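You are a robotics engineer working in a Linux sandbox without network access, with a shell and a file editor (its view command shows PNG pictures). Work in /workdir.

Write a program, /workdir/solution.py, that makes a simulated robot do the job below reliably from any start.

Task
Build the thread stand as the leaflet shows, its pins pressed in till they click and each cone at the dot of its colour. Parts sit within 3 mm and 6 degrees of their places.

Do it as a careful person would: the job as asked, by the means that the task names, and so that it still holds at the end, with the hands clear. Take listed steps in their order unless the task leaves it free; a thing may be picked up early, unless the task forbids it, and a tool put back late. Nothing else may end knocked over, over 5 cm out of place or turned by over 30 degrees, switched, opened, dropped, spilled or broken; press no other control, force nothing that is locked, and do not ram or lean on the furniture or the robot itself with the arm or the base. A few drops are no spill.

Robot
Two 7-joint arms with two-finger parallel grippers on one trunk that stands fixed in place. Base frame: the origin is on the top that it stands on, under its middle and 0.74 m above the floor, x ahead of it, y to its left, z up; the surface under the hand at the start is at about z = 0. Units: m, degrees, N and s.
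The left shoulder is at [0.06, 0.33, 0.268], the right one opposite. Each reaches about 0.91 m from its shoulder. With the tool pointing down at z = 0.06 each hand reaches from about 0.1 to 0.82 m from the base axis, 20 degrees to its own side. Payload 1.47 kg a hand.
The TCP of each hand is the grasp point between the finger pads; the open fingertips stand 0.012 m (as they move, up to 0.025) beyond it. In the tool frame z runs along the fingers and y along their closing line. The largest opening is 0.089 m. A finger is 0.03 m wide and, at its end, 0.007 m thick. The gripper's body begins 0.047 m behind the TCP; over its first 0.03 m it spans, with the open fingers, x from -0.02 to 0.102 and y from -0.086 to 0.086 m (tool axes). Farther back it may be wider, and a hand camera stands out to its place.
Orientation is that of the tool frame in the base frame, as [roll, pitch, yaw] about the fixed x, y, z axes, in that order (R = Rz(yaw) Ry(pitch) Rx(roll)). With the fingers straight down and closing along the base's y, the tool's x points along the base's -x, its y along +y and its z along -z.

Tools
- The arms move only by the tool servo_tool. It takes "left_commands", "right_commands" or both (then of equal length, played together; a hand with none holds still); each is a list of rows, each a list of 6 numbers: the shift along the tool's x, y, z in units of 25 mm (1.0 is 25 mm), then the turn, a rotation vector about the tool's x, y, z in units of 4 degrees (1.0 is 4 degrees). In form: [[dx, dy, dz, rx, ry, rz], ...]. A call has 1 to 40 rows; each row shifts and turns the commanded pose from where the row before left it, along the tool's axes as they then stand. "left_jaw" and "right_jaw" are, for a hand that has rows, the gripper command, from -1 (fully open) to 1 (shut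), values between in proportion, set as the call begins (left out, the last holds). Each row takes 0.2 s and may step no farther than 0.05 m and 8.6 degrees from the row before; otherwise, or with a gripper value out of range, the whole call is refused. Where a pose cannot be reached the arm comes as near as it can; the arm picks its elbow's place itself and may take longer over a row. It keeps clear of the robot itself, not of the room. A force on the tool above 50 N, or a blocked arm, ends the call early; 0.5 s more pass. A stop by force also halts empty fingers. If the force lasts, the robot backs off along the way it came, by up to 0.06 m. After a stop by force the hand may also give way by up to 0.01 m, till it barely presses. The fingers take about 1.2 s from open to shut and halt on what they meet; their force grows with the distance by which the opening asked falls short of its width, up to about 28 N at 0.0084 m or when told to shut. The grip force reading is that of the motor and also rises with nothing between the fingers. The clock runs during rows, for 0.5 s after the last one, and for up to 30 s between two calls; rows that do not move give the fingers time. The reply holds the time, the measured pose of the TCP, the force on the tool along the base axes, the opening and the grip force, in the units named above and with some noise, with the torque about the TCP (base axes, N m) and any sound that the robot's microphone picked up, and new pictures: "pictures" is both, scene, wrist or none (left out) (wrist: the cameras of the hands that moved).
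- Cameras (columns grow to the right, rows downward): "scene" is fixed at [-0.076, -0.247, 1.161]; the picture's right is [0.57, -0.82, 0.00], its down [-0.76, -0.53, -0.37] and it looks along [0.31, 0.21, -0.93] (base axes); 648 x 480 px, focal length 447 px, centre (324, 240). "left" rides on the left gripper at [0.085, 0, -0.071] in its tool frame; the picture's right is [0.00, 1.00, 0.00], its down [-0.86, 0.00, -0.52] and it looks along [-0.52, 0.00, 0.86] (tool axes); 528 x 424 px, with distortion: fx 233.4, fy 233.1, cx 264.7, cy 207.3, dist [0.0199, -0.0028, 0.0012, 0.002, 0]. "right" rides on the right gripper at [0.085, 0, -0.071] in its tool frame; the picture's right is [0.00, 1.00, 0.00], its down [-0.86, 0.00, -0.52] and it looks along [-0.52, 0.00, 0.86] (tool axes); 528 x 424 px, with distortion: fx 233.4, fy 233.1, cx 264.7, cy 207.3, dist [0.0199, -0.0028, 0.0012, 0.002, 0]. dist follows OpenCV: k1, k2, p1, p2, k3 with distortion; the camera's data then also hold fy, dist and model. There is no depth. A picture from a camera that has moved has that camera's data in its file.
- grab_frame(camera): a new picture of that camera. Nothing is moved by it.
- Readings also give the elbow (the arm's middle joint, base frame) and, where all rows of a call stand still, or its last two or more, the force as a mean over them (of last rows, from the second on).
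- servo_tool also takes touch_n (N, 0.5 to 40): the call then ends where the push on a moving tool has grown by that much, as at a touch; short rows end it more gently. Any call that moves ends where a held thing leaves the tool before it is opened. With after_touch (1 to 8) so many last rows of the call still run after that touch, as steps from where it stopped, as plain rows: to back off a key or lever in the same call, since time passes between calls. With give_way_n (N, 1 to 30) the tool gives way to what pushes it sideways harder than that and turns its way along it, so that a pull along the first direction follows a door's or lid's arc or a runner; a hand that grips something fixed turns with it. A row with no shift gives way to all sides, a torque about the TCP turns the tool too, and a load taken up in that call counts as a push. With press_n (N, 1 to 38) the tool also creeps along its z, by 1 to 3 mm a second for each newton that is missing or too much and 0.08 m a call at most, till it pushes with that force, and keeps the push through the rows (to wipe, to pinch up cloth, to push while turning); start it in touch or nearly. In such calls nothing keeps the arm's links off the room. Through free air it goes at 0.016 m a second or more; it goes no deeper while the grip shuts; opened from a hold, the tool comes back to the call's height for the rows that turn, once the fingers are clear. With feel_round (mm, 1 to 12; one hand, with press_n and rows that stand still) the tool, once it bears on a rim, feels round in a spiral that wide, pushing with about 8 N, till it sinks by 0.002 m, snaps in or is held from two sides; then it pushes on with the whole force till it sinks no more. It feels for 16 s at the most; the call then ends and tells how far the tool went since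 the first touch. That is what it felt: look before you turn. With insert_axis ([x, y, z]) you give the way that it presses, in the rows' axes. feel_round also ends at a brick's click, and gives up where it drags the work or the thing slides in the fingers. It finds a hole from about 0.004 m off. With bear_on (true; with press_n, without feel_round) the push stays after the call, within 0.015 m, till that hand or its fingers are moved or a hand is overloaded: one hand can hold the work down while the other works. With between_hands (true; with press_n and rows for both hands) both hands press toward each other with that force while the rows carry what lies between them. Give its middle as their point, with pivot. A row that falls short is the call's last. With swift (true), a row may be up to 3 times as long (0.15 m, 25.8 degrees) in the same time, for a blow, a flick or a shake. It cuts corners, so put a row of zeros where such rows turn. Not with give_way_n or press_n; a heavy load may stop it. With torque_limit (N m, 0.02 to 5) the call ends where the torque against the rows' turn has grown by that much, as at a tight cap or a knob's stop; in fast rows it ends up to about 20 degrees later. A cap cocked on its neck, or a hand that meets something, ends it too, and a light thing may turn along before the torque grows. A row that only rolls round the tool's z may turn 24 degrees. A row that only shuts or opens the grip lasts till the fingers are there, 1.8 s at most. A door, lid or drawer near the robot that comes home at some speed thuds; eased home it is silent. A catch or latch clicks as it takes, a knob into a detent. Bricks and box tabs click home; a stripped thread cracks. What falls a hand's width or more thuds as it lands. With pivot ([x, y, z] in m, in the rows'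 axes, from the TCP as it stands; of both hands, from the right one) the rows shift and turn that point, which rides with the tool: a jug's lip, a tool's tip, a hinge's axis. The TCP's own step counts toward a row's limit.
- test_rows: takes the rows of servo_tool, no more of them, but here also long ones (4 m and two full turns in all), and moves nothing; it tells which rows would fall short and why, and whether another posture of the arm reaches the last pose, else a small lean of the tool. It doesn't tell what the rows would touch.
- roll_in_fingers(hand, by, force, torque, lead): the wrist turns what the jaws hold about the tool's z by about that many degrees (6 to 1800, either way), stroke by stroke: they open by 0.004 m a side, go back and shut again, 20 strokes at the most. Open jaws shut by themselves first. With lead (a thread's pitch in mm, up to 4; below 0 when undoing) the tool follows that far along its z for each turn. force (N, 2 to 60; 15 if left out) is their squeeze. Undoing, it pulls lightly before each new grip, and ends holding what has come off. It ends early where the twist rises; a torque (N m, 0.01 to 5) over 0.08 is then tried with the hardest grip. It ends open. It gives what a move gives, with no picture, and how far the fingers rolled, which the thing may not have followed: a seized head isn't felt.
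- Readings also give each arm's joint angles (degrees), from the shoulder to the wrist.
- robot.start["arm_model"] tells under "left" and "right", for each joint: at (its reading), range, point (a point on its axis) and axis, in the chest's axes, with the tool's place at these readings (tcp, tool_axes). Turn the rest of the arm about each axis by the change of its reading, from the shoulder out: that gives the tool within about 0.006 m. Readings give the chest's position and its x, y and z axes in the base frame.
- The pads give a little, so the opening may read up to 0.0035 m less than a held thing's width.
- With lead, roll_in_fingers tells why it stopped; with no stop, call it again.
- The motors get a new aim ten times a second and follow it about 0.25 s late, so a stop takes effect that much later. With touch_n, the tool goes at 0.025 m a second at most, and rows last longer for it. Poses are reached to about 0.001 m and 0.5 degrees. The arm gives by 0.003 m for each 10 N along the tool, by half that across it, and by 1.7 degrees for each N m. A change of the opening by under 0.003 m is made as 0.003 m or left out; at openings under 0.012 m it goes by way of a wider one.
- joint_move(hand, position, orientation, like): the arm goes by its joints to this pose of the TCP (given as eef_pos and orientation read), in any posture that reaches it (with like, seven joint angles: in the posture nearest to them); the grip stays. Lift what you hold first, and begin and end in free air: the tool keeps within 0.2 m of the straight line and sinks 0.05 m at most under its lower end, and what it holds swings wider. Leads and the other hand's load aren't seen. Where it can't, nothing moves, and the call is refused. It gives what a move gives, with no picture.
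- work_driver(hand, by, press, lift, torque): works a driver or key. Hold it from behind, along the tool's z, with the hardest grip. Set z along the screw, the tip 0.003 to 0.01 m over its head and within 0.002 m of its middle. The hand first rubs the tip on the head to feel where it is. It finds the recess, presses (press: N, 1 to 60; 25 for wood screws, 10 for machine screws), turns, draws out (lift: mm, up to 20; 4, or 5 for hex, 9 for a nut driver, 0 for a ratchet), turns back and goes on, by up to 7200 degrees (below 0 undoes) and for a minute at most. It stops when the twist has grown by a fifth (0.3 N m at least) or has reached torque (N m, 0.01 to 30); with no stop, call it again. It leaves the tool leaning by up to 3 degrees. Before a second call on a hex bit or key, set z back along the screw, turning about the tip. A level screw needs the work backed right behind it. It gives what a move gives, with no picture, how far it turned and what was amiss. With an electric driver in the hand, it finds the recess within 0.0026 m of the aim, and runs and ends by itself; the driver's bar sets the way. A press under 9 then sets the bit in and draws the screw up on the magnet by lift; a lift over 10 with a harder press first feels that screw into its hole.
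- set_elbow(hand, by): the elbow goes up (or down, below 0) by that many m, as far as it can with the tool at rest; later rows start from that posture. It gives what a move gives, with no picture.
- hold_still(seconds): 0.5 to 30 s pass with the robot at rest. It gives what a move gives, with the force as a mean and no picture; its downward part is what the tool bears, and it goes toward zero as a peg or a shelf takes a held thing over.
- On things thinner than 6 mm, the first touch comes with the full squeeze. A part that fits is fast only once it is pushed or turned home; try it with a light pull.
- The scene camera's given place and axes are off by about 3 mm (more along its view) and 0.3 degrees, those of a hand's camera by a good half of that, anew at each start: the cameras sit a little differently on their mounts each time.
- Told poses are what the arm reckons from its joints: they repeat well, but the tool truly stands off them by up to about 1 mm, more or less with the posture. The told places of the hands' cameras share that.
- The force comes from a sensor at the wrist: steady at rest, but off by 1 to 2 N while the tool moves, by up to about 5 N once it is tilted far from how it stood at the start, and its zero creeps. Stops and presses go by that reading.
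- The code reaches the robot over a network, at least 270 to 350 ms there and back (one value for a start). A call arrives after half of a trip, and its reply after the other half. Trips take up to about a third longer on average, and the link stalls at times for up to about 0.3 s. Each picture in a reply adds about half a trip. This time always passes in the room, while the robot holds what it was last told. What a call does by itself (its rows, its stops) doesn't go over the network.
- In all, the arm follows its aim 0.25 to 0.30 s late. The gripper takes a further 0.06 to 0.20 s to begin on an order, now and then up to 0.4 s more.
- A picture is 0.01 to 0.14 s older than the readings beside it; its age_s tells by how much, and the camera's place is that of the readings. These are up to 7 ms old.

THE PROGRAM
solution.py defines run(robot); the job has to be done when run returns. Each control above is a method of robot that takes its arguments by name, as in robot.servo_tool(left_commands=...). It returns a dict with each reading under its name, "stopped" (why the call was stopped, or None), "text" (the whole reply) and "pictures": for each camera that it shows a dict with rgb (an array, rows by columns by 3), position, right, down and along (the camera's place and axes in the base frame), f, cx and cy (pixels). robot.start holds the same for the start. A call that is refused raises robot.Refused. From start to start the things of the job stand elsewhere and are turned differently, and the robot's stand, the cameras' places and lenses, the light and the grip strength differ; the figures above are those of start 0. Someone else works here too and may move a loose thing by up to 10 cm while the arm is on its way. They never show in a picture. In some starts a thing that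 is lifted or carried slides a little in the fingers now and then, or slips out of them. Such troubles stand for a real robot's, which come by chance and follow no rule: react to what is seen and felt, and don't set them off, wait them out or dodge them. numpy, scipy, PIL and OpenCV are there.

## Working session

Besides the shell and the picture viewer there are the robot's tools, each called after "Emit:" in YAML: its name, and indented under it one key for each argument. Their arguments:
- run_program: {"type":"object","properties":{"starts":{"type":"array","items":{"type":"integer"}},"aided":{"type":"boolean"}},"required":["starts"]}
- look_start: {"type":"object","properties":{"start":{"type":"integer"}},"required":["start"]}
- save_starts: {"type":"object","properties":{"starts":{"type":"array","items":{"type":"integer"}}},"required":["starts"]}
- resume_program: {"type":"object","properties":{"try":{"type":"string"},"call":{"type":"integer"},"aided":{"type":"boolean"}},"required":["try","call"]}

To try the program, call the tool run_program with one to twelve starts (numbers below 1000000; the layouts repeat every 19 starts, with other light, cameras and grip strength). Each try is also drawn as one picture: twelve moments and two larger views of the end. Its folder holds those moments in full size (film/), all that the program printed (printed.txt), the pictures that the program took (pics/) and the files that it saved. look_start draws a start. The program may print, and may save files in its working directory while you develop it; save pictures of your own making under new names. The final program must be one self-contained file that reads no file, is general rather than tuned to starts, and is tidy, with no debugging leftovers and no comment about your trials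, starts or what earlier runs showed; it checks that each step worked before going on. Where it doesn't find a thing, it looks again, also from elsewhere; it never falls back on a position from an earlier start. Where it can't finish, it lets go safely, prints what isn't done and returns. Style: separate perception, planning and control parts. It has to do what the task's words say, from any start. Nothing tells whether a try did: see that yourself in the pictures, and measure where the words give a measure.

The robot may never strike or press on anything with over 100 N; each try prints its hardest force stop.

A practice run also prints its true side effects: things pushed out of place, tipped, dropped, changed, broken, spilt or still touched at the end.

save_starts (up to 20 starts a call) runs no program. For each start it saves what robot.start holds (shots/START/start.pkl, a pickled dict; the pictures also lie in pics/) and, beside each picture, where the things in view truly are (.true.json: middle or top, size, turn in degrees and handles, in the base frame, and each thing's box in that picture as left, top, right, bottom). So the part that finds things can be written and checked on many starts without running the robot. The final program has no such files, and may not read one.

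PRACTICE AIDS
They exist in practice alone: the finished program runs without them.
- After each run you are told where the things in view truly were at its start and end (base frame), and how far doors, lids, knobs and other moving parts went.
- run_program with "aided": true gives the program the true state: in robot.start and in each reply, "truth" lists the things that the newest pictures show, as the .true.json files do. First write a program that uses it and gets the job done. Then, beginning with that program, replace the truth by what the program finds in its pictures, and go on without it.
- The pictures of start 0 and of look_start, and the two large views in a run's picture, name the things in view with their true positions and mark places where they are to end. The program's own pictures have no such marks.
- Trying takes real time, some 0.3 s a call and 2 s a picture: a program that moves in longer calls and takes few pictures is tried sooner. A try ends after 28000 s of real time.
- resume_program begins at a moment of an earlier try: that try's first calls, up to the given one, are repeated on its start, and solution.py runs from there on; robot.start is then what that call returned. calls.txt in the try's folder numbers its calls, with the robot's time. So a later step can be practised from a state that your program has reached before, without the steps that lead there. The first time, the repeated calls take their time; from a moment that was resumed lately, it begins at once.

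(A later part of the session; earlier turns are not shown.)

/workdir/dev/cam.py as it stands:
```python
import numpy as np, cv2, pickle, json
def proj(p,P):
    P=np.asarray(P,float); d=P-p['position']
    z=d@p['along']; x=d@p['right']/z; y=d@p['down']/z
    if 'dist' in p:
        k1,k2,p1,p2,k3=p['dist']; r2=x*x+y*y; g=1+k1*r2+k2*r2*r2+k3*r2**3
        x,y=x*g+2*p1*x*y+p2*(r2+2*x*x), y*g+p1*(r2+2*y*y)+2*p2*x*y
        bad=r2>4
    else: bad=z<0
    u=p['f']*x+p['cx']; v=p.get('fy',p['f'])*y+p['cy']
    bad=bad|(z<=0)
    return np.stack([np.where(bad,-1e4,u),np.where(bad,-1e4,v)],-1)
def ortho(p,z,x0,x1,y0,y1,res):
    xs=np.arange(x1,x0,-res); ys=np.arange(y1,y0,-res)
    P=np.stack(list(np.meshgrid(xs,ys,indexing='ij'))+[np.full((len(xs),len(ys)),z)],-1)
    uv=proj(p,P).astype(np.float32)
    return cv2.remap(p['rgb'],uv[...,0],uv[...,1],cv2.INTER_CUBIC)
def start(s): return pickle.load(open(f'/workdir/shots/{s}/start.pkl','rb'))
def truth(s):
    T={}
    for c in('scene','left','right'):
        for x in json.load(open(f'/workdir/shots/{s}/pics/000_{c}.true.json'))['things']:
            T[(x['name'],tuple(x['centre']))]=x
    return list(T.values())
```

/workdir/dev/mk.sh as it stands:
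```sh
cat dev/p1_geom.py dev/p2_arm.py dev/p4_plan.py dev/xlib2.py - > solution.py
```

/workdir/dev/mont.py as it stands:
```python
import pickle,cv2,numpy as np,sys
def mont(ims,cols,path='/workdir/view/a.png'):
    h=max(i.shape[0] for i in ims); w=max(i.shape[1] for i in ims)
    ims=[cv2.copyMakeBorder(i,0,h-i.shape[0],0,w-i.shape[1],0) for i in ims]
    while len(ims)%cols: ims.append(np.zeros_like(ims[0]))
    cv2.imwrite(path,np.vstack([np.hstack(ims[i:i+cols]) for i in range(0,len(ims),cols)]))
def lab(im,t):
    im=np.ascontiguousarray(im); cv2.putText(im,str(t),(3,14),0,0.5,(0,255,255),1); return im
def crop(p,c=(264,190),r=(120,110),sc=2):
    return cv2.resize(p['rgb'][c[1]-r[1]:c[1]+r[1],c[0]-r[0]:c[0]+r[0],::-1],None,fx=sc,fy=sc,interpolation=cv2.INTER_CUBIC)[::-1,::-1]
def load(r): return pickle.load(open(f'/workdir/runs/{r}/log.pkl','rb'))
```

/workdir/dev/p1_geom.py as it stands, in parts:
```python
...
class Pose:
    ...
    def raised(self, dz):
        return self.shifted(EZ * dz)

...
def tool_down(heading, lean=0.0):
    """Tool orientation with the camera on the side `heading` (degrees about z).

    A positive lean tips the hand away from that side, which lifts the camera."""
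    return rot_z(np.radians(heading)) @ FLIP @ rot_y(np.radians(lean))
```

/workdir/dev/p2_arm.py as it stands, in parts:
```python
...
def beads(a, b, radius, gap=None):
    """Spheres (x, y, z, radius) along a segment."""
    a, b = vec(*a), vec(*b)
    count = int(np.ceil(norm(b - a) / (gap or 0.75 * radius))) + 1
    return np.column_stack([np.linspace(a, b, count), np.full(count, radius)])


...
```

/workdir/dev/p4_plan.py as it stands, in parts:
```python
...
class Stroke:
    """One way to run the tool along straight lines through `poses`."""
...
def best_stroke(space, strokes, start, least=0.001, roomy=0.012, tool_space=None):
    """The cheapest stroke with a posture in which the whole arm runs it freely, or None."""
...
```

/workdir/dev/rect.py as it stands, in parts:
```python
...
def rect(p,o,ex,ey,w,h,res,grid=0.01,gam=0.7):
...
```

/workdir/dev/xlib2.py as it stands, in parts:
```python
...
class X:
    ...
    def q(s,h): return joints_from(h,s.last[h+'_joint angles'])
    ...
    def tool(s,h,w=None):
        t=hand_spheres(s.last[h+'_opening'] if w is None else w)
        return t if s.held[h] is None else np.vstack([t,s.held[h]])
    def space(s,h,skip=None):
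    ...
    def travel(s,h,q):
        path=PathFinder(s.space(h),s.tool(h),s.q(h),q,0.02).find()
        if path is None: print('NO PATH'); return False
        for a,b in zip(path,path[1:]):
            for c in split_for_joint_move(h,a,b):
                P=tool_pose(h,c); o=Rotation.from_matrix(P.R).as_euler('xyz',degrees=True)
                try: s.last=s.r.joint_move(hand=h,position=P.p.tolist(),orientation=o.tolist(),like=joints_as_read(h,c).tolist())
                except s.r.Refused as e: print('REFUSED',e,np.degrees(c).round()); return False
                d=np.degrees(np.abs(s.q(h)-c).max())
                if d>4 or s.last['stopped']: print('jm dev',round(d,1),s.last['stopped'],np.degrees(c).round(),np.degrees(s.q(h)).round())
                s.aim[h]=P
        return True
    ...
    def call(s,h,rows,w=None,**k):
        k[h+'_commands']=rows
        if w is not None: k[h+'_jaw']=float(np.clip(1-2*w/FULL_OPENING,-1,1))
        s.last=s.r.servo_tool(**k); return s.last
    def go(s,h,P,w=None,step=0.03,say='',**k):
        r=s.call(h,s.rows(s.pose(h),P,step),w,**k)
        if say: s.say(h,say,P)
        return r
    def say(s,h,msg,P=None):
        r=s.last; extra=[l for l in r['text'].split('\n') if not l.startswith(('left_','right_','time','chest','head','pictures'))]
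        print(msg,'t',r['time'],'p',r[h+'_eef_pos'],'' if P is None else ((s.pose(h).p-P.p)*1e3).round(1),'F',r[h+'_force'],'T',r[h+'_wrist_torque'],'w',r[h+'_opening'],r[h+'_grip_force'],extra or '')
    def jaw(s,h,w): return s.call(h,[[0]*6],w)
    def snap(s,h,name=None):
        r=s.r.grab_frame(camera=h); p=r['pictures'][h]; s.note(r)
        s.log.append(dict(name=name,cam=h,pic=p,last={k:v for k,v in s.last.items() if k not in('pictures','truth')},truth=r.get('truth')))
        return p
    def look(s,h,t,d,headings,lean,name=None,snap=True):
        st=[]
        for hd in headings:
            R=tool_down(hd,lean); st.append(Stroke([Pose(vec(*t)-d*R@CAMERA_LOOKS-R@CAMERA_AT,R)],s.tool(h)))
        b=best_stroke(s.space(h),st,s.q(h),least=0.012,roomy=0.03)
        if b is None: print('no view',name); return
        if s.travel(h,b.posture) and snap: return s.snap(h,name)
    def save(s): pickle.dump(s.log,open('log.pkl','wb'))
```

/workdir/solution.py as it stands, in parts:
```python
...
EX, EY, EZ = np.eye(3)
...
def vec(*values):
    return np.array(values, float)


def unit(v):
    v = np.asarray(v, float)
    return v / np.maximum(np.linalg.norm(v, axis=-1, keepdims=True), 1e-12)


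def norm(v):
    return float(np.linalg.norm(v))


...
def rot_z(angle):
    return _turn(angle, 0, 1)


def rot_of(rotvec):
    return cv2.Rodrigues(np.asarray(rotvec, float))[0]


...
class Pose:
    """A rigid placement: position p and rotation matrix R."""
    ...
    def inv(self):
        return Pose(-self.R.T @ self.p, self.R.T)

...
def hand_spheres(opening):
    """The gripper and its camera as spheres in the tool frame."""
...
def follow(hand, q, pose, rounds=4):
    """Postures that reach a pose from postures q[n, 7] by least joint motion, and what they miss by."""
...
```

View /workdir/view/a.png

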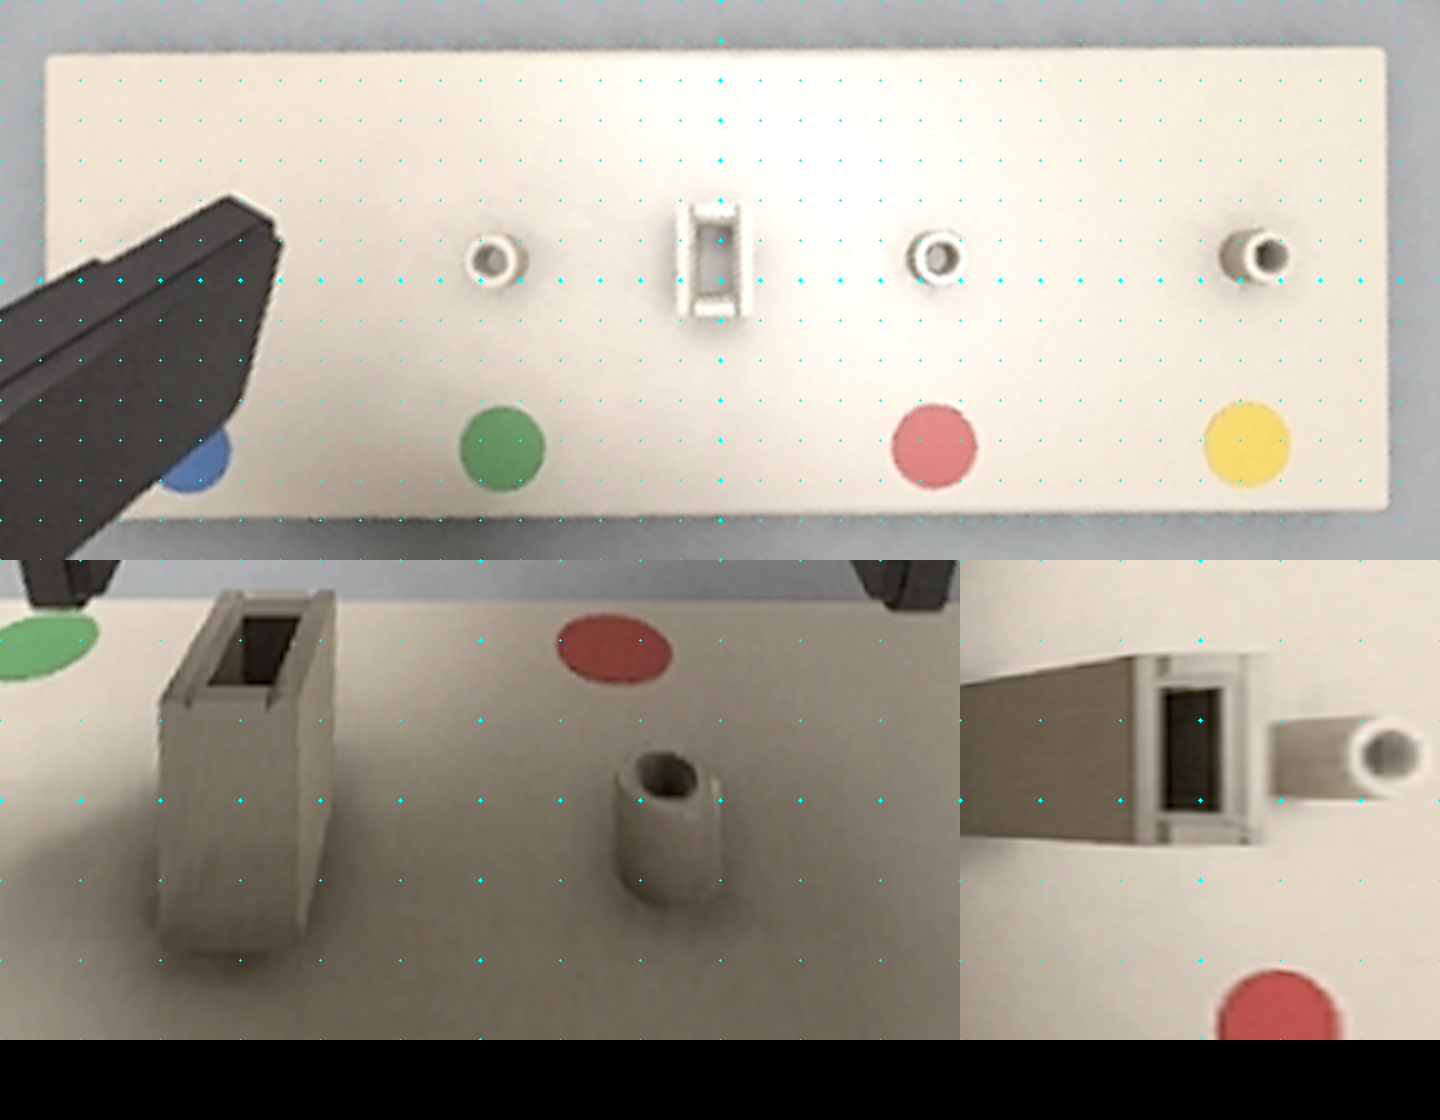

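View /workdir/view/b.png

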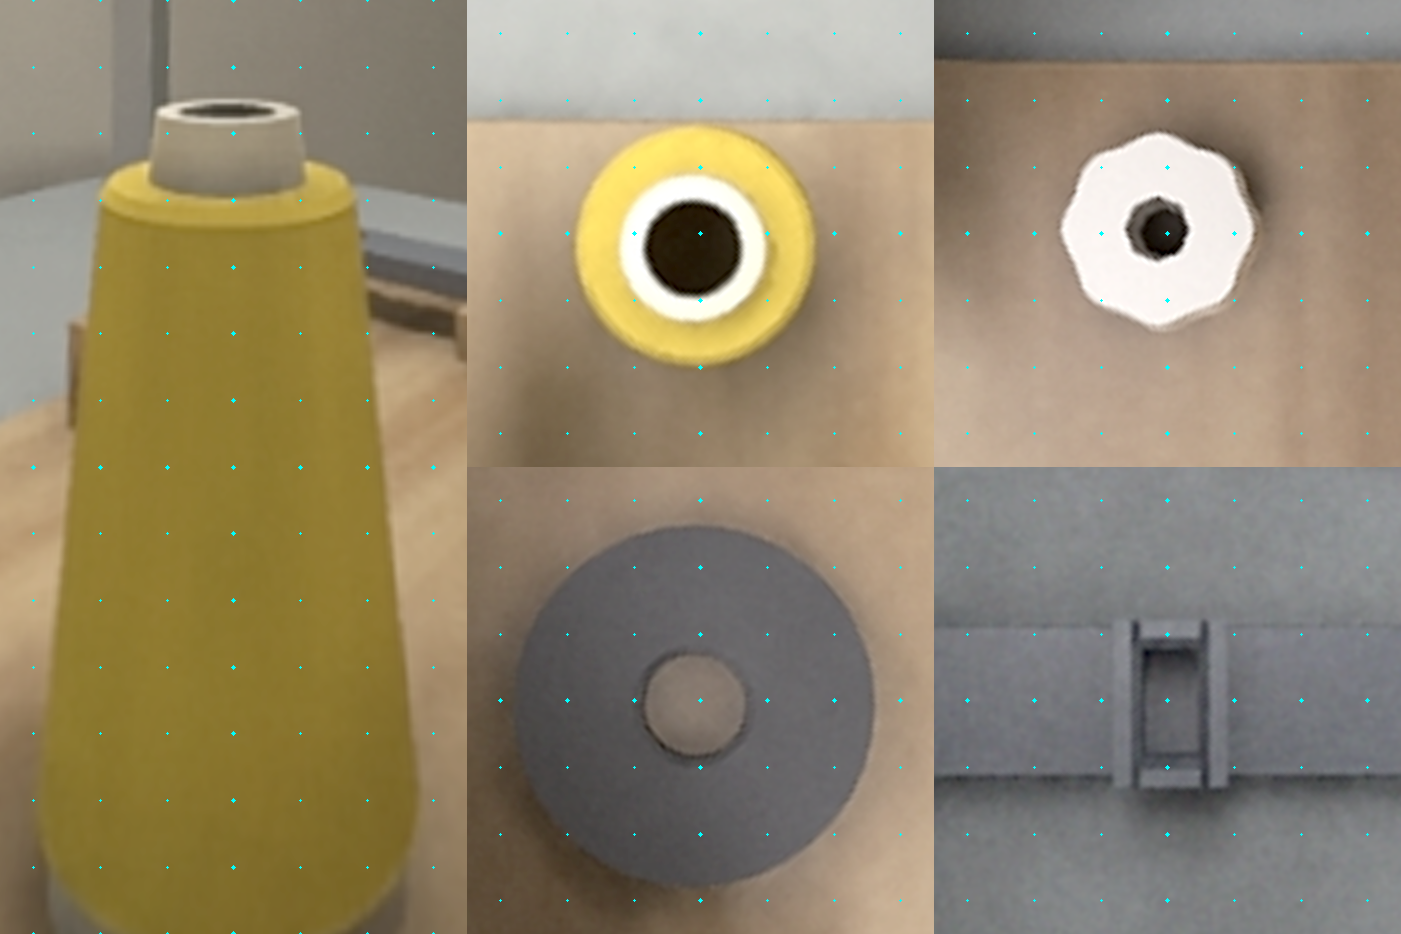

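```bash
cd /workdir
cat > dev/p3a_view.py <<'E'
# =====================================================================================
# Perception: pictures, outlines and their fit
# =====================================================================================


class View:
    """One picture with the camera that took it."""

    def __init__(self, picture, camera, tool=None, hand_hull=None, mount=None):
        self.camera, self.tool = camera, tool
        axes = np.column_stack([picture["right"], picture["down"], picture["along"]])
        u, _, vt = np.linalg.svd(axes)
        self.told = Pose(picture["position"], u @ vt)
        self.pose = self.told @ (mount or Pose())
        self.focal = vec(picture["f"], picture.get("fy", picture["f"]))
        self.centre = vec(picture["cx"], picture["cy"])
        self.dist = np.array(picture.get("dist", np.zeros(5)), float)
        self.rgb = cv2.GaussianBlur(np.asarray(picture["rgb"], np.float32), (0, 0), 0.6)
        self.height, self.width = self.rgb.shape[:2]
        self.hidden_beyond = np.full((self.height, self.width), np.inf, np.float32)
        if hand_hull is not None:
            self._mask_hand(hand_hull)
        self._slopes = None

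    def _mask_hand(self, hull):
        centres = self.tool @ hull[:, :3]
        depths = (centres - self.pose.p) @ self.pose.axis
        for centre, radius, depth in sorted(zip(centres, hull[:, 3], depths), key=lambda s: -s[2]):
            if depth > 1.5 * radius:
                sight = unit(centre - self.pose.p)
                side = unit(np.cross(sight, self.pose.R[:, 1]))
                turn = np.linspace(0, 2 * np.pi, 12, endpoint=False)[:, None]
                rim = centre + (radius + 0.002) * (np.cos(turn) * side + np.sin(turn) * np.cross(sight, side))
                outline = self.project(rim)
                if outline.min() > -900:
                    cv2.fillConvexPoly(self.hidden_beyond, outline.round().astype(np.int32), float(depth - radius))

    def project(self, points, pose=None):
        pose = pose or self.pose
        local = (np.asarray(points) - pose.p) @ pose.R
        depth = np.maximum(local[..., 2], 1e-4)
        x, y = local[..., 0] / depth, local[..., 1] / depth
        k1, k2, p1, p2, k3 = self.dist
        r2 = np.minimum(x * x + y * y, 4.0)
        gain = 1 + r2 * (k1 + r2 * (k2 + r2 * k3))
        uv = np.stack([x * gain + 2 * p1 * x * y + p2 * (r2 + 2 * x * x),
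                       y * gain + 2 * p2 * x * y + p1 * (r2 + 2 * y * y)], -1) * self.focal + self.centre
        return np.where((r2 < 4.0)[..., None], uv, -1000.0)

    def rays(self, uv):
        matrix = np.array([[self.focal[0], 0, self.centre[0]], [0, self.focal[1], self.centre[1]], [0, 0, 1]])
        flat = cv2.undistortPoints(np.asarray(uv, float).reshape(-1, 1, 2), matrix, self.dist)[:, 0]
        return unit(np.column_stack([flat, np.ones(len(flat))]) @ self.pose.R.T)

    def on_level(self, uv, z):
        rays = self.rays(uv)
        return self.pose.p + rays * ((z - self.pose.p[2]) / np.minimum(rays[:, 2], -1e-3))[:, None]

    def shows(self, points, uv=None, border=3):
        """Which points lie in the picture and are not hidden by the own hand."""
        uv = self.project(points) if uv is None else uv
        inside = ((uv > border) & (uv < vec(self.width, self.height) - 1 - border)).all(-1)
        column = np.clip(uv[..., 0], 0, self.width - 1).astype(np.intp)
        row = np.clip(uv[..., 1], 0, self.height - 1).astype(np.intp)
        return inside & ((points - self.pose.p) @ self.pose.axis < self.hidden_beyond[row, column])

    def colours(self, uv):
        grid = np.asarray(uv, np.float32).reshape(-1, uv.shape[-2], 2)
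        out = cv2.remap(self.rgb, grid[..., 0], grid[..., 1], cv2.INTER_CUBIC, borderMode=cv2.BORDER_REPLICATE)
        return out.reshape(uv.shape[:-1] + (3,))


ANY = vec(0, 0, 0)
BRIGHT = vec(1, 1, 1) / np.sqrt(3)
DARK = -BRIGHT


@dataclass
class Outline:
    """Sample points on the edges of a part, in the part's frame.

    A point with a `radius` lies on the axis of a round body and stands for one of its two flanks.
    Other points are seen when one of their two `faces` is; `tone` is how the inner side differs."""
    point: np.ndarray
    along: np.ndarray
    outward: np.ndarray
    faces: np.ndarray
    radius: np.ndarray
    taper: np.ndarray
    tone: np.ndarray

    def _columns(self):
        return [self.point, self.along, self.outward, self.faces, self.radius, self.taper, self.tone]

    def __add__(self, other):
        return Outline(*[np.concatenate(pair) for pair in zip(self._columns(), other._columns())])

    def __getitem__(self, chosen):
        return Outline(*[column[chosen] for column in self._columns()])

    def __len__(self):
        return len(self.point)

    def moved(self, pose):
        turned = [column @ pose.R.T for column in (self.along, self.outward, self.faces)]
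        return Outline(pose @ self.point, *turned, self.radius, self.taper, self.tone)

    def seen_from(self, eye):
        """(points, tangents, outward directions, visibility) for eyes [..., 3] in the part's frame."""
        sight = np.asarray(eye)[..., None, :] - self.point
        towards = unit(sight)
        facing = np.maximum((towards * self.faces[:, 0]).sum(-1), (towards * self.faces[:, 1]).sum(-1)) > 0.08
        is_flank = self.radius != 0
        if not is_flank.any():
            return [np.broadcast_to(a, sight.shape) for a in (self.point, self.along, self.outward)] + [facing]
        height = (sight * self.along).sum(-1)
        radial = sight - height[..., None] * self.along
        cosine = (np.abs(self.radius) - self.taper * height) / np.maximum(np.linalg.norm(radial, axis=-1), 1e-9)
        sine = np.sign(self.radius) * np.sqrt(np.maximum(1 - cosine ** 2, 0))
        radial = unit(radial)
        normal = cosine[..., None] * radial + sine[..., None] * np.cross(self.along, radial)
        return (self.point + np.abs(self.radius)[:, None] * normal, self.along - self.taper[:, None] * normal,
                np.where(is_flank[:, None], normal, self.outward), np.where(is_flank, np.abs(cosine) < 0.85, facing))


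def _outline(point, along, outward, face_a, face_b, tone, radius=0.0, taper=0.0):
    point, along, outward, face_a, face_b, tone = np.broadcast_arrays(point, along, outward, face_a, face_b, tone)
    count = len(point)
    return Outline(point, along, outward, np.stack([face_a, face_b], 1), np.zeros(count) + radius,
                   np.zeros(count) + taper, tone)


def ring(radius, z, count, tone=ANY, face=1, wall=None, at=(0, 0)):
    """A circle on a face that looks up (1) or down (-1); with `wall`, also seen with a wall of that taper."""
    turn = (np.arange(count) + 0.5) * 2 * np.pi / count
    out = np.column_stack([np.cos(turn), np.sin(turn), np.zeros(count)])
    side = face * EZ if wall is None else unit(out + wall * EZ)
    return _outline(vec(*at, z) + radius * out, np.cross(EZ, out), out, face * EZ, side, tone)


def flanks(low, high, count, tone=ANY):
    """Both flanks of a round body about z, from (radius, z) low to (radius, z) high."""
    share = np.tile((np.arange(count) + 0.5) / count, 2)
    radius = (low[0] + share * (high[0] - low[0])) * np.repeat([1, -1], count)
    points = np.outer(low[1] + share * (high[1] - low[1]), EZ)
    return _outline(points, EZ, EX, EZ, EZ, tone, radius, (low[0] - high[0]) / (high[1] - low[1]))


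def crease(a, b, count, face_a, face_b, tone=ANY, outward=None):
    share = ((np.arange(count) + 0.5) / count)[:, None]
    a, b = vec(*a), vec(*b)
    outward = face_a + face_b if outward is None else outward
    return _outline(a + share * (b - a), unit(b - a), outward, face_a, face_b, tone)


def box_edges(low, high, counts, tone=ANY):
    """The twelve edges of a box, with counts[k] points on those along axis k."""
    corners, parts = np.array([low, high], float), []
    for k in range(3):
        i, j = (k + 1) % 3, (k + 2) % 3
        for si, sj in itertools.product((0, 1), repeat=2):
            ends = corners.copy()
            ends[:, i], ends[:, j] = corners[si, i], corners[sj, j]
            if counts[k]:
                parts.append(crease(*ends, counts[k], (2 * si - 1) * np.eye(3)[i], (2 * sj - 1) * np.eye(3)[j], tone))
    return sum(parts[1:], parts[0])


def hidden_by(solids, eye, points, slack=0.002):
    """Which points have one of the solids between them and the eye."""
    hidden = np.zeros(len(points), bool)
    sight = eye - points
    length = np.linalg.norm(sight, axis=1)
    sight = sight / length[:, None]
    for solid in solids:
        gone = np.clip(((solid.pose.p - points) * sight).sum(1) - norm(solid.half), 0.004, length)
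        active = np.flatnonzero(np.linalg.norm(np.cross(solid.pose.p - points, sight), axis=1) < norm(solid.half))
        for _ in range(14):
            if not len(active):
                break
            distance = solid.distance(points[active] + gone[active, None] * sight[active])
            hidden[active[distance < slack]] = True
            gone[active] += distance
            active = active[(distance >= slack) & (gone[active] < length[active])]
    return hidden


@dataclass
class Matches:
    """Outline points of a part and where their edges were found in one view."""
    view: View
    points: np.ndarray
    normals: np.ndarray
    found: np.ndarray
    weights: np.ndarray

    def misses(self, pose, camera=None):
        return ((self.view.project(pose @ self.points, camera) - self.found) * self.normals).sum(1)


def match_edges(view, outline, pose, reach, screens=()):
    """Looks across each visible outline point, up to `reach` pixels, for the picture's edge."""
    points, along, outward, visible = outline.seen_from(pose.inv() @ view.pose.p)
    world = pose @ points
    visible = visible & view.shows(world)
    if screens and visible.any():
        visible[visible] = ~hidden_by(screens, view.pose.p, world[visible])
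    if not visible.any():
        return None
    points, along, outward, tone = points[visible], along[visible], outward[visible], outline.tone[visible]
    uv = view.project(world[visible])
    tangent = unit(view.project(pose @ (points + 5e-4 * along)) - uv)
    normal = tangent[:, ::-1] * vec(1, -1)
    normal *= np.where(((view.project(pose @ (points + 5e-4 * outward)) - uv) * normal).sum(1) < 0, -1, 1)[:, None]
    steps = np.arange(-np.ceil(reach) - 1.5, np.ceil(reach) + 1.6, 0.5)
    line = uv[:, None] + steps[:, None] * normal[:, None]
    colour = np.mean([view.colours(line + shift * tangent[:, None]) for shift in (-1.0, 0.0, 1.0)], 0)
    fall = (colour[:, :-2] - colour[:, 2:]) / (colour.mean((1, 2))[:, None, None] + 25)
    steps = steps[1:-1]
    strength = np.where(tone.any(1)[:, None], (fall * tone[:, None]).sum(-1), np.linalg.norm(fall, axis=-1))
    before, here, after = strength[:, :-2], strength[:, 1:-1], strength[:, 2:]
    rank = np.where((here >= before) & (here > after), here * np.exp(-(steps[1:-1] / reach) ** 2), 0)
    rows, best = np.arange(len(uv)), rank.argmax(1)
    a, b, c = before[rows, best], here[rows, best], after[rows, best]
    offset = steps[1:-1][best] + 0.25 * np.clip((a - c) / np.minimum(a - 2 * b + c, -1e-9), -1, 1)
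    weights = np.where(rank[rows, best] > 0, np.clip((b - 0.012) / 0.05, 0, 1), 0)
    return Matches(view, points, normal, uv + offset[:, None] * normal, weights)


@dataclass
class Fit:
    """A fitted pose, the share of the visible outline that found its edge, and how many points did."""
    pose: Pose
    support: float = 0.0
    count: float = 0.0
    change: np.ndarray = None
    spread: np.ndarray = None


def nudged(pose, change, frame=None):
    """A pose shifted by change[:3] and turned by change[3:], about the origin and axes of `frame`."""
    frame = frame or Pose(pose.p)
    return frame @ Pose(change[:3], rot_of(change[3:])) @ frame.inv() @ pose


def solve_robustly(misses, weights, change, play, tolerance, rounds=4):
    """Gauss-Newton steps on misses(change) in pixels, with `play` as the prior spread of each term."""
    free = np.flatnonzero(play > 0)
    for _ in range(rounds):
        miss = misses(change)
        slope = np.column_stack([(misses(change + 1e-5 * np.eye(len(change))[k]) - miss) / 1e-5 for k in free])
        trust = weights / (1 + (miss / tolerance) ** 2) ** 2 / 0.5 ** 2
        normal = slope.T @ (slope * trust[:, None]) + np.diag(play[free] ** -2.0)
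        change = change.copy()
        change[free] -= np.linalg.solve(normal, slope.T @ (trust * miss) + change[free] / play[free] ** 2)
    spread = np.zeros(len(change))
    spread[free] = np.sqrt(np.diag(np.linalg.inv(normal)))
    return change, spread


def fit_outline(views, outline, pose, play, frame=None, reaches=(4, 2.5, 1.5), screens=(), change=None):
    """Fits a part's pose to the views; `play` is its prior spread in shift and turn (see nudged)."""
    play = np.array(play, float)
    change, spread = np.zeros(6) if change is None else change, play
    for reach in reaches:
        current = nudged(pose, change, frame)
        sets = [m for m in (match_edges(view, outline, current, reach, screens) for view in views) if m]
        if not sets:
            return Fit(pose, change=np.zeros(6), spread=play)
        weights = np.concatenate([m.weights for m in sets])

        def misses(c):
            moved = nudged(pose, c, frame)
            return np.concatenate([m.misses(moved) for m in sets])

        change, spread = solve_robustly(misses, weights, change, play, 0.6 * reach, 3)
    agreeing = float((weights * np.exp(-0.5 * (misses(change) / 0.8) ** 2)).sum())
    return Fit(nudged(pose, change, frame), agreeing / len(weights), agreeing, change, spread)


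E
cat > dev/vt.py <<'E'
import sys,pickle,time; sys.path.insert(0,'/workdir/dev')
from mont import *
for f in ('p1_geom','p2_arm','p3a_view','p4_plan'): exec(open(f'/workdir/dev/{f}.py').read())
np.set_printoptions(suppress=True,linewidth=160,precision=2)
def rpy(o): return Rotation.from_euler('xyz', o, degrees=True).as_matrix()
def mkview(l,mount=None):
    h=l['cam']
    if h=='scene': return View(l['pic'],h)
    return View(l['pic'],h,Pose(l['last'][h+'_eef_pos'],rpy(l['last'][h+'_orientation'])),hand_spheres(l['last'][h+'_opening']),mount)
def show(v,items,c=None,r=(100,90),sc=3,gam=0.75):
    """items: list of (outline,pose,colour)"""
    c=v.project(items[0][1].p if c is None else c); c=np.clip(c,r,np.array([v.width,v.height])-r).astype(int); o=c-r
    im=cv2.resize(v.rgb[o[1]:o[1]+2*r[1],o[0]:o[0]+2*r[0],::-1],None,fx=sc,fy=sc,interpolation=cv2.INTER_CUBIC)
    im=np.ascontiguousarray((255*(np.clip(im,0,255)/255)**gam).astype(np.uint8))
    for ol,pose,col in items:
        P,_,_,vis=ol.seen_from(pose.inv()@v.pose.p); W=pose@P; vis=vis&v.shows(W)
        for uv in v.project(W[vis]): cv2.circle(im,tuple((((uv-o+0.5)*sc-0.5)*8).round().astype(int).tolist()),8,col,-1,cv2.LINE_AA,3)
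    return im
E
python3 - <<'E'
exec(open('/workdir/dev/vt.py').read())
L=[l for l in load('005_start2') if l['name'] and l['name'].startswith('base') or l['name']=='tray']
V=[mkview(l) for l in L]
B0=Pose((0.282,-0.069,0),rot_z(np.radians(139)))
names='a b dy top rd bz rb rh sx sy'.split(); g0=np.array([0.055,0.135,-0.048,0.015,0.011,0.030,0.0068,0.004,0.0085,0.0125])
def model(g):
    a,b,dy,top,rd,bz,rb,rh,sx,sy=g; o=None
    for x in (-b,-a,a,b):
        p=ring(rd,top,32,DARK,at=(x,dy))+ring(rh,bz,12,DARK,at=(x,0))
        o=p if o is None else o+p
    return o+box_edges((-sx,-sy,top),(sx,sy,0.047),(0,0,6))
B=B0@Pose((0,0.006,0)); g=g0.copy(); x=np.zeros(12+len(g))
for reach in (5,4,3,2,1.5,1.5):
    sets=[]
    for v in V:
        v.pose=v.told@Pose(x[6:9],rot_of(x[9:12]))
        ol=model(g0+x[12:]); pose=nudged(B,x[:6]); vis=ol.seen_from(pose.inv()@v.pose.p)[3]&v.shows(pose@ol.point)
        sets.append((match_edges(v,ol,pose,reach),vis))
    def misses(x):
        ol=model(g0+x[12:]); pose=nudged(B,x[:6]); out=[]
        for m,vis in sets:
            m.points=ol.point[vis]; out.append(m.misses(pose,m.view.told@Pose(x[6:9],rot_of(x[9:12]))))
        return np.concatenate(out)
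    x,sp=solve_robustly(misses,np.concatenate([m.weights for m,_ in sets]),x,np.array([.01,.01,0,0,0,.03]+[.002]*3+[.003]*3+[.004]*len(g)),0.6*reach)
print(x[:12]*1e3,sp[:12]*1e3); print(dict(zip(names,((g0+x[12:])*1e3).round(2).tolist())),sp[12:]*1e3,np.median(np.abs(misses(x))))
top=(g0+x[12:])[3]
ol=model(g0+x[12:])+box_edges((-0.1725,-0.066,0),(0.1725,0.054,top),(40,12,0))+ring(0.0068,(g0+x[12:])[5],12,at=(0.055,0))
mont([show(v,[(ol,nudged(B,x[:6]),(0,0,255))],r=(130,90),sc=2.6) for v in V[1:]],2)
E
```

```text
[ 0.39 -0.5   0.    0.    0.    7.24 -0.8  -1.   -5.07 -0.91  2.18 -0.93] [0.05 0.05 0.   0.   0.   0.54 0.07 0.12 0.17 0.45 0.34 0.42]
{'a': 55.04, 'b': 135.01, 'dy': -48.06, 'top': 17.85, 'rd': 10.96, 'bz': 29.72, 'rb': 6.8, 'rh': 4.07, 'sx': 8.39, 'sy': 12.47} [0.06 0.11 0.06 0.1  0.02 0.11 4.   0.03 0.08 0.07] 0.1387412452743795
```

View /workdir/view/a.png

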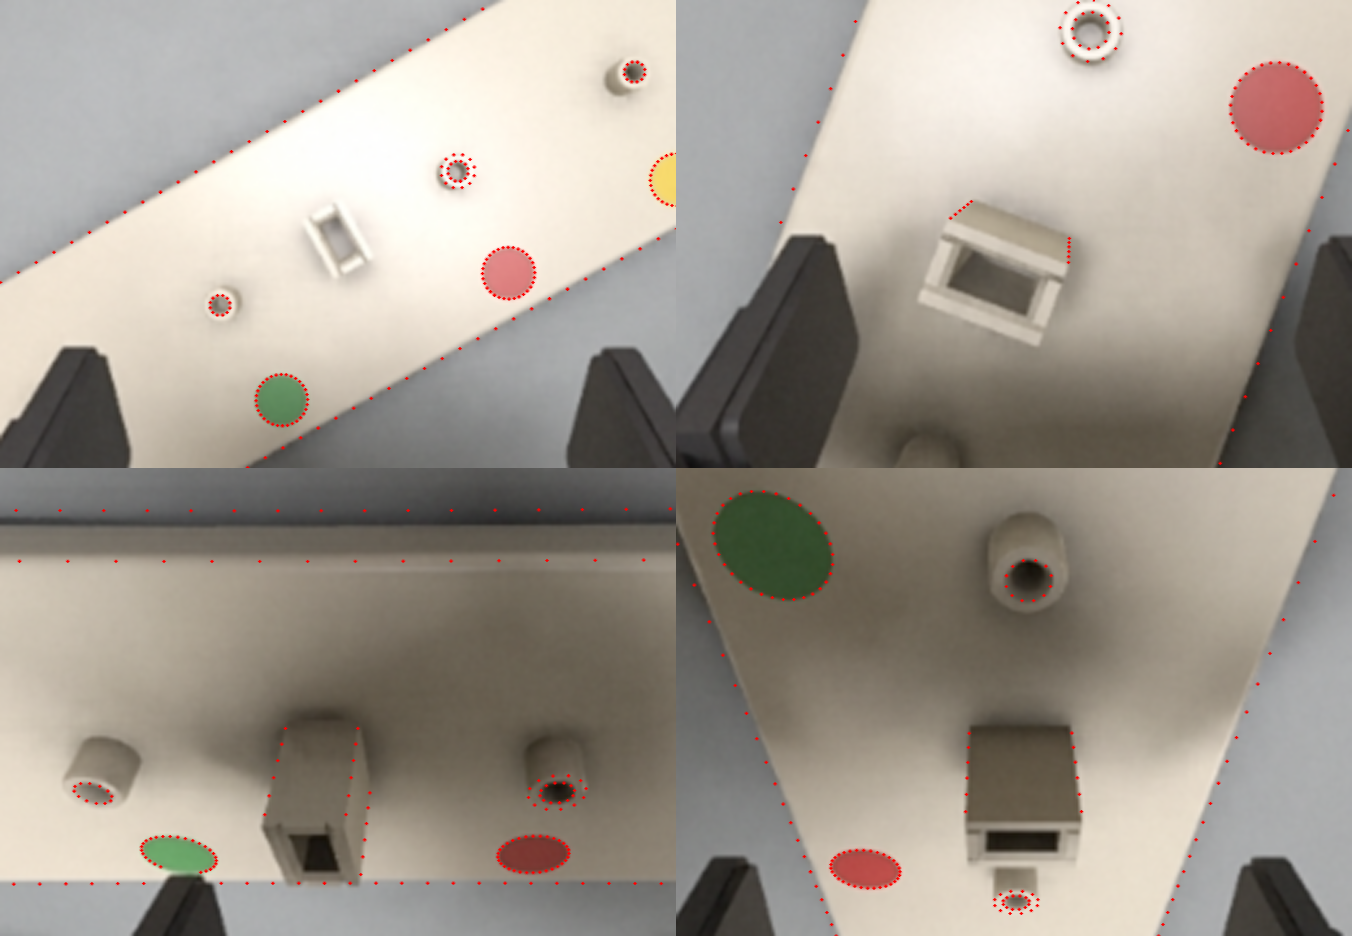

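```bash
cd /workdir
cat > dev/mk.sh <<'E'
cat dev/p1_geom.py dev/p2_arm.py dev/p3a_view.py dev/p4_plan.py dev/xlib2.py dev/xlib3.py - > solution.py
E
cat > dev/xlib3.py <<'E'
ST=(-0.135,-0.055,0.055,0.135)
BASE=None
for x_ in ST:
    p_=ring(0.011,0.0172,32,DARK,at=(x_,-0.048))+ring(0.00407,0.029,10,DARK,at=(x_,0)); BASE=p_ if BASE is None else BASE+p_
def calib(x,h):
    b=x.things['thread stand base'][0]; B=Pose((*b['centre'][:2],0),rot_z(np.radians(b['yaw'])))@Pose((0,0.006,0)); y=b['yaw']; V=[]
    for hd,lean,d in ((0,25,0.22),(90,0,0.2),(180,25,0.22),(270,0,0.2)):
        p=x.look(h,B@[0,-0.03,0.017],d,[y+hd+k for k in (-20,0,20)],lean,'cal')
        if p is not None: V.append(View(p,h,x.pose(h),x.tool(h)))
    c=np.zeros(12)
    for reach in (6,4,3,2,1.5):
        for v in V: v.pose=v.told@Pose(c[6:9],rot_of(c[9:]))
        sets=[match_edges(v,BASE,nudged(B,c[:6]),reach) for v in V]
        def misses(c): return np.concatenate([m.misses(nudged(B,c[:6]),m.view.told@Pose(c[6:9],rot_of(c[9:]))) for m in sets])
        c,sp=solve_robustly(misses,np.concatenate([m.weights for m in sets]),c,np.array([.01,.01,.001,0,0,.03,.002,.002,.003]+[.003]*3),0.6*reach)
    print('calib',h,(c*1e3).round(2),np.median(np.abs(misses(c))).round(2))
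    return nudged(B,c[:6]),Pose(c[6:9],rot_of(c[9:]))
def goto(x,h,mk,headings,w,skip=None):
    st=[Stroke(mk(hd),x.tool(h,w),note=hd) for hd in headings]
    b=best_stroke(x.space(h,skip),st,x.q(h),least=-0.03 if skip is None else 0.0)
    if b is None: print('NO STROKE'); return None
    x.travel(h,b.posture); return b
def tr(x,name,near):
    l=[t for t in x.last.get('truth') or [] if name in t['name']]+[t for t in (x.log[-1]['truth'] or []) if name in t['name']]
    if l:
        t=min(l[::-1],key=lambda t:norm(vec(*t['centre'])-near)); print('   truth',t['name'],t['centre'],t['yaw'],t['tilt'],t['foot_top_z'])
E
sh dev/mk.sh <<'E'
def run(robot):
    x=X(robot); A=range(0,360,15); h='left'; T=x.things
    BR,MR=calib(x,'right')
    x.look('right',(0.33,-0.42,0),0.42,A,30,'trayR')
    B,M=calib(x,h); y=np.degrees(B.yaw)
    def side(k): x.look('right',B@[ST[k],0,0.06],0.22,range(220,330,15),-15,snap=False)
    for k,off in ((0,0),(1,0.0015),(2,0.0),(3,0.0025)):
        p=vec(0.5,0.164+0.067*k,0.094); side(k)
        b=goto(x,h,lambda hd:[Pose(p+[0,0,0.05],tool_down(hd)),Pose(p,tool_down(hd))],[180,165,195],0.04)
        x.jaw(h,0.04); x.snap(h,'pin pre'); x.go(h,b.poses[1]); x.jaw(h,0); x.say(h,'gripped'); x.snap(h,'pin gripped')
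        x.go(h,b.poses[0].raised(0.03),say='lifted'); x.held[h]=beads((0,0,0.03),(0,0,0.082),0.005)
        s=B@[ST[k]+off,0,0.029+0.085]
        b=goto(x,h,lambda hd:[Pose(s+[0,0,0.04],tool_down(hd)),Pose(s+[0,0,0.02],tool_down(hd))],A,0.009)
        R=b.poses[0].R; x.go(h,Pose(s+[0,0,0.008],R),say='hover'); x.snap(h,'pin hover'); x.snap('right','pin hover'); tr(x,'pin',s)
        x.go(h,Pose(s-[0,0,0.03],R),step=0.004,touch_n=4,say='touch')
        if k<2:
            x.call(h,[[0]*6]*15,press_n=15); x.say(h,'press15'); x.call(h,[[0]*6]*10,press_n=30); x.say(h,'press30')
        else:
            x.call(h,[[0]*6]*5,press_n=30,feel_round=4); x.say(h,'feel')
        x.snap('right','pin in'); tr(x,'pin',s)
        x.jaw(h,0.03); x.held[h]=None; x.go(h,Pose(s+[0,0,0.06],R)); x.snap(h,'pin done'); tr(x,'pin',s); tr(x,'base',s)
    x.save()
E
```

```text
(no output)
```

Emit:
run_program:
  starts: [5]
  aided: true

```text
start 5: the program crashed; ended at 90 s after 48 calls; force stops 0; side effects: cs pin2 is still touched; picture: runs/006_start5/film.png
truly, at the start (base frame, m): thread stand base middle [0.273, -0.044, 0.024], turned 15.0 degrees; felt pad middle [0.245, 0.32, 0.013], turned -90.0 degrees; cone holder middle [0.42, 0.365, 0.029], turned -90.0 degrees; blue overlocking cone middle [0.266, -0.428, 0.064], turned 119.0 degrees; felt pad middle [0.245, 0.21, 0.013], turned -90.0 degrees; cone holder middle [0.451, 0.505, 0.02], turned 170.0 degrees; green overlocking cone middle [0.356, -0.443, 0.064], turned -107.0 degrees; felt pad middle [0.333, 0.32, 0.013], turned -90.0 degrees; cone holder middle [0.42, 0.231, 0.029], turned -90.0 degrees; red overlocking cone middle [0.228, -0.186, 0.022], turned 0.0 degrees; felt pad middle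 [0.333, 0.21, 0.013], turned -90.0 degrees; cone holder middle [0.42, 0.164, 0.029], turned -90.0 degrees; yellow overlocking cone middle [0.386, -0.301, 0.064], turned -9.0 degrees; guide mast middle [0.49, -0.385, 0.109], turned -90.0 degrees; thread guide middle [0.365, -0.506, 0.023], turned 0.0 degrees; spool pin middle [0.5, 0.365, 0.057], turned -90.0 degrees
truly, at the end (base frame, m): thread stand base middle [0.273, -0.044, 0.024], turned 15.0 degrees; felt pad middle [0.245, 0.32, 0.013], turned -90.0 degrees; cone holder middle [0.42, 0.365, 0.029], turned -90.0 degrees; blue overlocking cone middle [0.266, -0.428, 0.064], turned 119.0 degrees; felt pad middle [0.245, 0.21, 0.013], turned -90.0 degrees; cone holder middle [0.451, 0.505, 0.02], turned 170.0 degrees; green overlocking cone middle [0.356, -0.443, 0.064], turned -107.0 degrees; felt pad middle [0.333, 0.32, 0.013], turned -90.0 degrees; cone holder middle [0.42, 0.231, 0.029], turned -90.0 degrees; red overlocking cone middle [0.228, -0.186, 0.022], turned 0.0 degrees; felt pad middle [0.333, 0.21, 0.013], turned -90.0 degrees; cone holder middle [0.42, 0.164, 0.029], turned -90.0 degrees; yellow overlocking cone middle [0.386, -0.301, 0.064], turned -9.0 degrees; guide mast middle [0.49, -0.385, 0.109], turned -90.0 degrees; thread guide middle [0.365, -0.506, 0.023], turned 0.0 degrees; spool pin middle [0.5, 0.365, 0.057], turned -90.0 degrees
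 41. 111.]
gripped t 52.1 p [0.4986, 0.1636, 0.0937]  F [0.0, -0.6, 0.0] T [0.06, 0.01, 0.0] w 0.0087 27.9 ["left joints allow a turn about the tool's z of: [20.0, -360.0]"]
lifted t 54.0 p [0.4999, 0.1646, 0.1744] [-0.1  0.6  0.4] F [0.2, -0.3, -0.2] T [0.04, 0.03, 0.0] w 0.0087 27.7 ["left joints allow a turn about the tool's z of: [10.0, -330.0]"]
jm dev 6.8 None [-62.  -6. -17.  44.  -2.  49. 148.] [-55.  -6. -24.  44.  -3.  50. 149.]
hover t 58.5 p [0.1392, -0.0718, 0.1211] [-0.9  0.5 -0.7] F [0.1, -0.6, -0.5] T [0.08, 0.01, 0.0] w 0.0087 27.6 ["left joints allow a turn about the tool's z of: [20.0, -320.0]"]
   truth spool pin [0.5, 0.365, 0.057] -90.0 0 [0.009, 0.106]
touch t 61.3 p [0.1399, -0.0717, 0.1082] [-0.2  0.6 24.4] F [0.0, 0.4, -2.7] T [0.09, -0.02, 0.0] w 0.0087 28.3 ["left joints allow a turn about the tool's z of: [20.0, -320.0]", "stopped in row 6 (left hand): the force on the tool changed by as much as was asked; the commanded pose now lies on the row's line, as far along as the tool got"]
press15 t 65.1 p [0.1408, -0.0743, 0.1018]  F [0.6, 4.8, 14.7] T [0.34, -0.1, 0.01] w 0.0087 27.9 ["left joints allow a turn about the tool's z of: [30.0, -320.0]", 'heard: snap']
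press30 t 68.0 p [0.1432, -0.0766, 0.0827]  F [4.9, 5.0, 21.8] T [0.34, -0.25, -0.03] w 0.0087 27.7 ["left joints allow a turn about the tool's z of: [30.0, -320.0]"]
   truth spool pin [0.5, 0.365, 0.057] -90.0 0 [0.009, 0.106]
   truth spool pin [0.5, 0.365, 0.057] -90.0 0 [0.009, 0.106]
   truth thread stand base [0.273, -0.044, 0.024] 15.0 0 [0.0, 0.047]
jm dev 9.0 None [-44.   3.  32.  52.  -2.  49. 154.] [-36.   3.  23.  52.  -2.  49. 153.]
gripped t 88.3 p [0.5, 0.231, 0.0937]  F [0.0, -0.3, 0.1] T [0.03, -0.02, -0.01] w 0.0087 27.7 ["left joints allow a turn about the tool's z of: [20.0, -360.0]"]
lifted t 90.3 p [0.5004, 0.2311, 0.1745] [0.4 0.1 0.5] F [-0.4, -0.6, -0.2] T [0.1, -0.07, 0.0] w 0.0087 27.7 ["left joints allow a turn about the tool's z of: [20.0, -320.0]"]
NO STROKE
Traceback (most recent call last):
  File "solution.py", line 918, in run
    R=b.poses[0].R; x.go(h,Pose(s+[0,0,0.008],R),say='hover'); x.snap(h,'pin hover'); x.snap('right','pin hover'); tr(x,'pin',s)
      ^^^^^^^
AttributeError: 'NoneType' object has no attribute 'poses'
```

```bash
cd /workdir; cat runs/006*/printed.txt | cut -c1-420 | head -32
```

```text
calib right [-0.36 -0.02  0.15  0.    0.   -9.33 -0.53 -2.31  2.76 -1.72 -3.13  3.8 ] 0.15
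jm dev 5.2 None [-113.    5.   53.   47.   -6.   44. -140.] [-108.    5.   48.   48.   -6.   44. -141.]
calib left [-0.76  0.17 -0.24  0.    0.   -5.29  1.44 -0.79 -1.2   0.47 -0.7   0.47] 0.29
REFUSED it found no way there; nothing moved [ 22. -46.   8.  51. -84.  17.  81.]
jm dev 4.4 None [-47.   1.  12.  57.  -5.  41. 111.] [-51.   1.  16.  57.  -5.  41. 111.]
gripped t 52.1 p [0.4986, 0.1636, 0.0937]  F [0.0, -0.6, 0.0] T [0.06, 0.01, 0.0] w 0.0087 27.9 ["left joints allow a turn about the tool's z of: [20.0, -360.0]"]
lifted t 54.0 p [0.4999, 0.1646, 0.1744] [-0.1  0.6  0.4] F [0.2, -0.3, -0.2] T [0.04, 0.03, 0.0] w 0.0087 27.7 ["left joints allow a turn about the tool's z of: [10.0, -330.0]"]
jm dev 6.8 None [-62.  -6. -17.  44.  -2.  49. 148.] [-55.  -6. -24.  44.  -3.  50. 149.]
hover t 58.5 p [0.1392, -0.0718, 0.1211] [-0.9  0.5 -0.7] F [0.1, -0.6, -0.5] T [0.08, 0.01, 0.0] w 0.0087 27.6 ["left joints allow a turn about the tool's z of: [20.0, -320.0]"]
   truth spool pin [0.5, 0.365, 0.057] -90.0 0 [0.009, 0.106]
touch t 61.3 p [0.1399, -0.0717, 0.1082] [-0.2  0.6 24.4] F [0.0, 0.4, -2.7] T [0.09, -0.02, 0.0] w 0.0087 28.3 ["left joints allow a turn about the tool's z of: [20.0, -320.0]", "stopped in row 6 (left hand): the force on the tool changed by as much as was asked; the commanded pose now lies on the row's line, as far along as the tool got"]
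press15 t 65.1 p [0.1408, -0.0743, 0.1018]  F [0.6, 4.8, 14.7] T [0.34, -0.1, 0.01] w 0.0087 27.9 ["left joints allow a turn about the tool's z of: [30.0, -320.0]", 'heard: snap']
press30 t 68.0 p [0.1432, -0.0766, 0.0827]  F [4.9, 5.0, 21.8] T [0.34, -0.25, -0.03] w 0.0087 27.7 ["left joints allow a turn about the tool's z of: [30.0, -320.0]"]
   truth spool pin [0.5, 0.365, 0.057] -90.0 0 [0.009, 0.106]
   truth spool pin [0.5, 0.365, 0.057] -90.0 0 [0.009, 0.106]
   truth thread stand base [0.273, -0.044, 0.024] 15.0 0 [0.0, 0.047]
jm dev 9.0 None [-44.   3.  32.  52.  -2.  49. 154.] [-36.   3.  23.  52.  -2.  49. 153.]
gripped t 88.3 p [0.5, 0.231, 0.0937]  F [0.0, -0.3, 0.1] T [0.03, -0.02, -0.01] w 0.0087 27.7 ["left joints allow a turn about the tool's z of: [20.0, -360.0]"]
lifted t 90.3 p [0.5004, 0.2311, 0.1745] [0.4 0.1 0.5] F [-0.4, -0.6, -0.2] T [0.1, -0.07, 0.0] w 0.0087 27.7 ["left joints allow a turn about the tool's z of: [20.0, -320.0]"]
NO STROKE
Traceback (most recent call last):
  File "solution.py", line 918, in run
    R=b.poses[0].R; x.go(h,Pose(s+[0,0,0.008],R),say='hover'); x.snap(h,'pin hover'); x.snap('right','pin hover'); tr(x,'pin',s)
      ^^^^^^^
AttributeError: 'NoneType' object has no attribute 'poses'
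```

```bash
cd /workdir; ls runs/006_start5/pics | tr '\n' ' '; python3 - <<'E'
import sys,glob; sys.path.insert(0,'/workdir/dev')
from mont import *
fs=sorted(glob.glob('/workdir/runs/006_start5/pics/*.png'))[12:]
print(fs)
mont([lab(cv2.resize(cv2.imread(f)[60:380,104:424],None,fx=1.5,fy=1.5,interpolation=cv2.INTER_CUBIC)[::-1,::-1],f[-14:]) for f in fs[:6]],3)
E
```

```text
000_left.json 000_left.png 000_right.json 000_right.png 000_scene.json 000_scene.png 003_right.json 003_right.png 005_right.json 005_right.png 008_right.json 008_right.png 011_right.json 011_right.png 013_right.json 013_right.png 016_left.json 016_left.png 018_left.json 018_left.png 021_left.json 021_left.png 023_left.json 023_left.png 029_left.json 029_left.png 033_left.json 033_left.png 038_left.json 038_left.png 039_right.json 039_right.png 044_right.json 044_right.png 048_left.json 048_left.png 056_left.json 056_left.png 059_left.json 059_left.png ['/workdir/runs/006_start5/pics/029_left.png', '/workdir/runs/006_start5/pics/033_left.png', '/workdir/runs/006_start5/pics/038_left.png', '/workdir/runs/006_start5/pics/039_right.png', '/workdir/runs/006_start5/pics/044_right.png', '/workdir/runs/006_start5/pics/048_left.png', '/workdir/runs/006_start5/pics/056_left.png', '/workdir/runs/006_start5/pics/059_left.png']
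```

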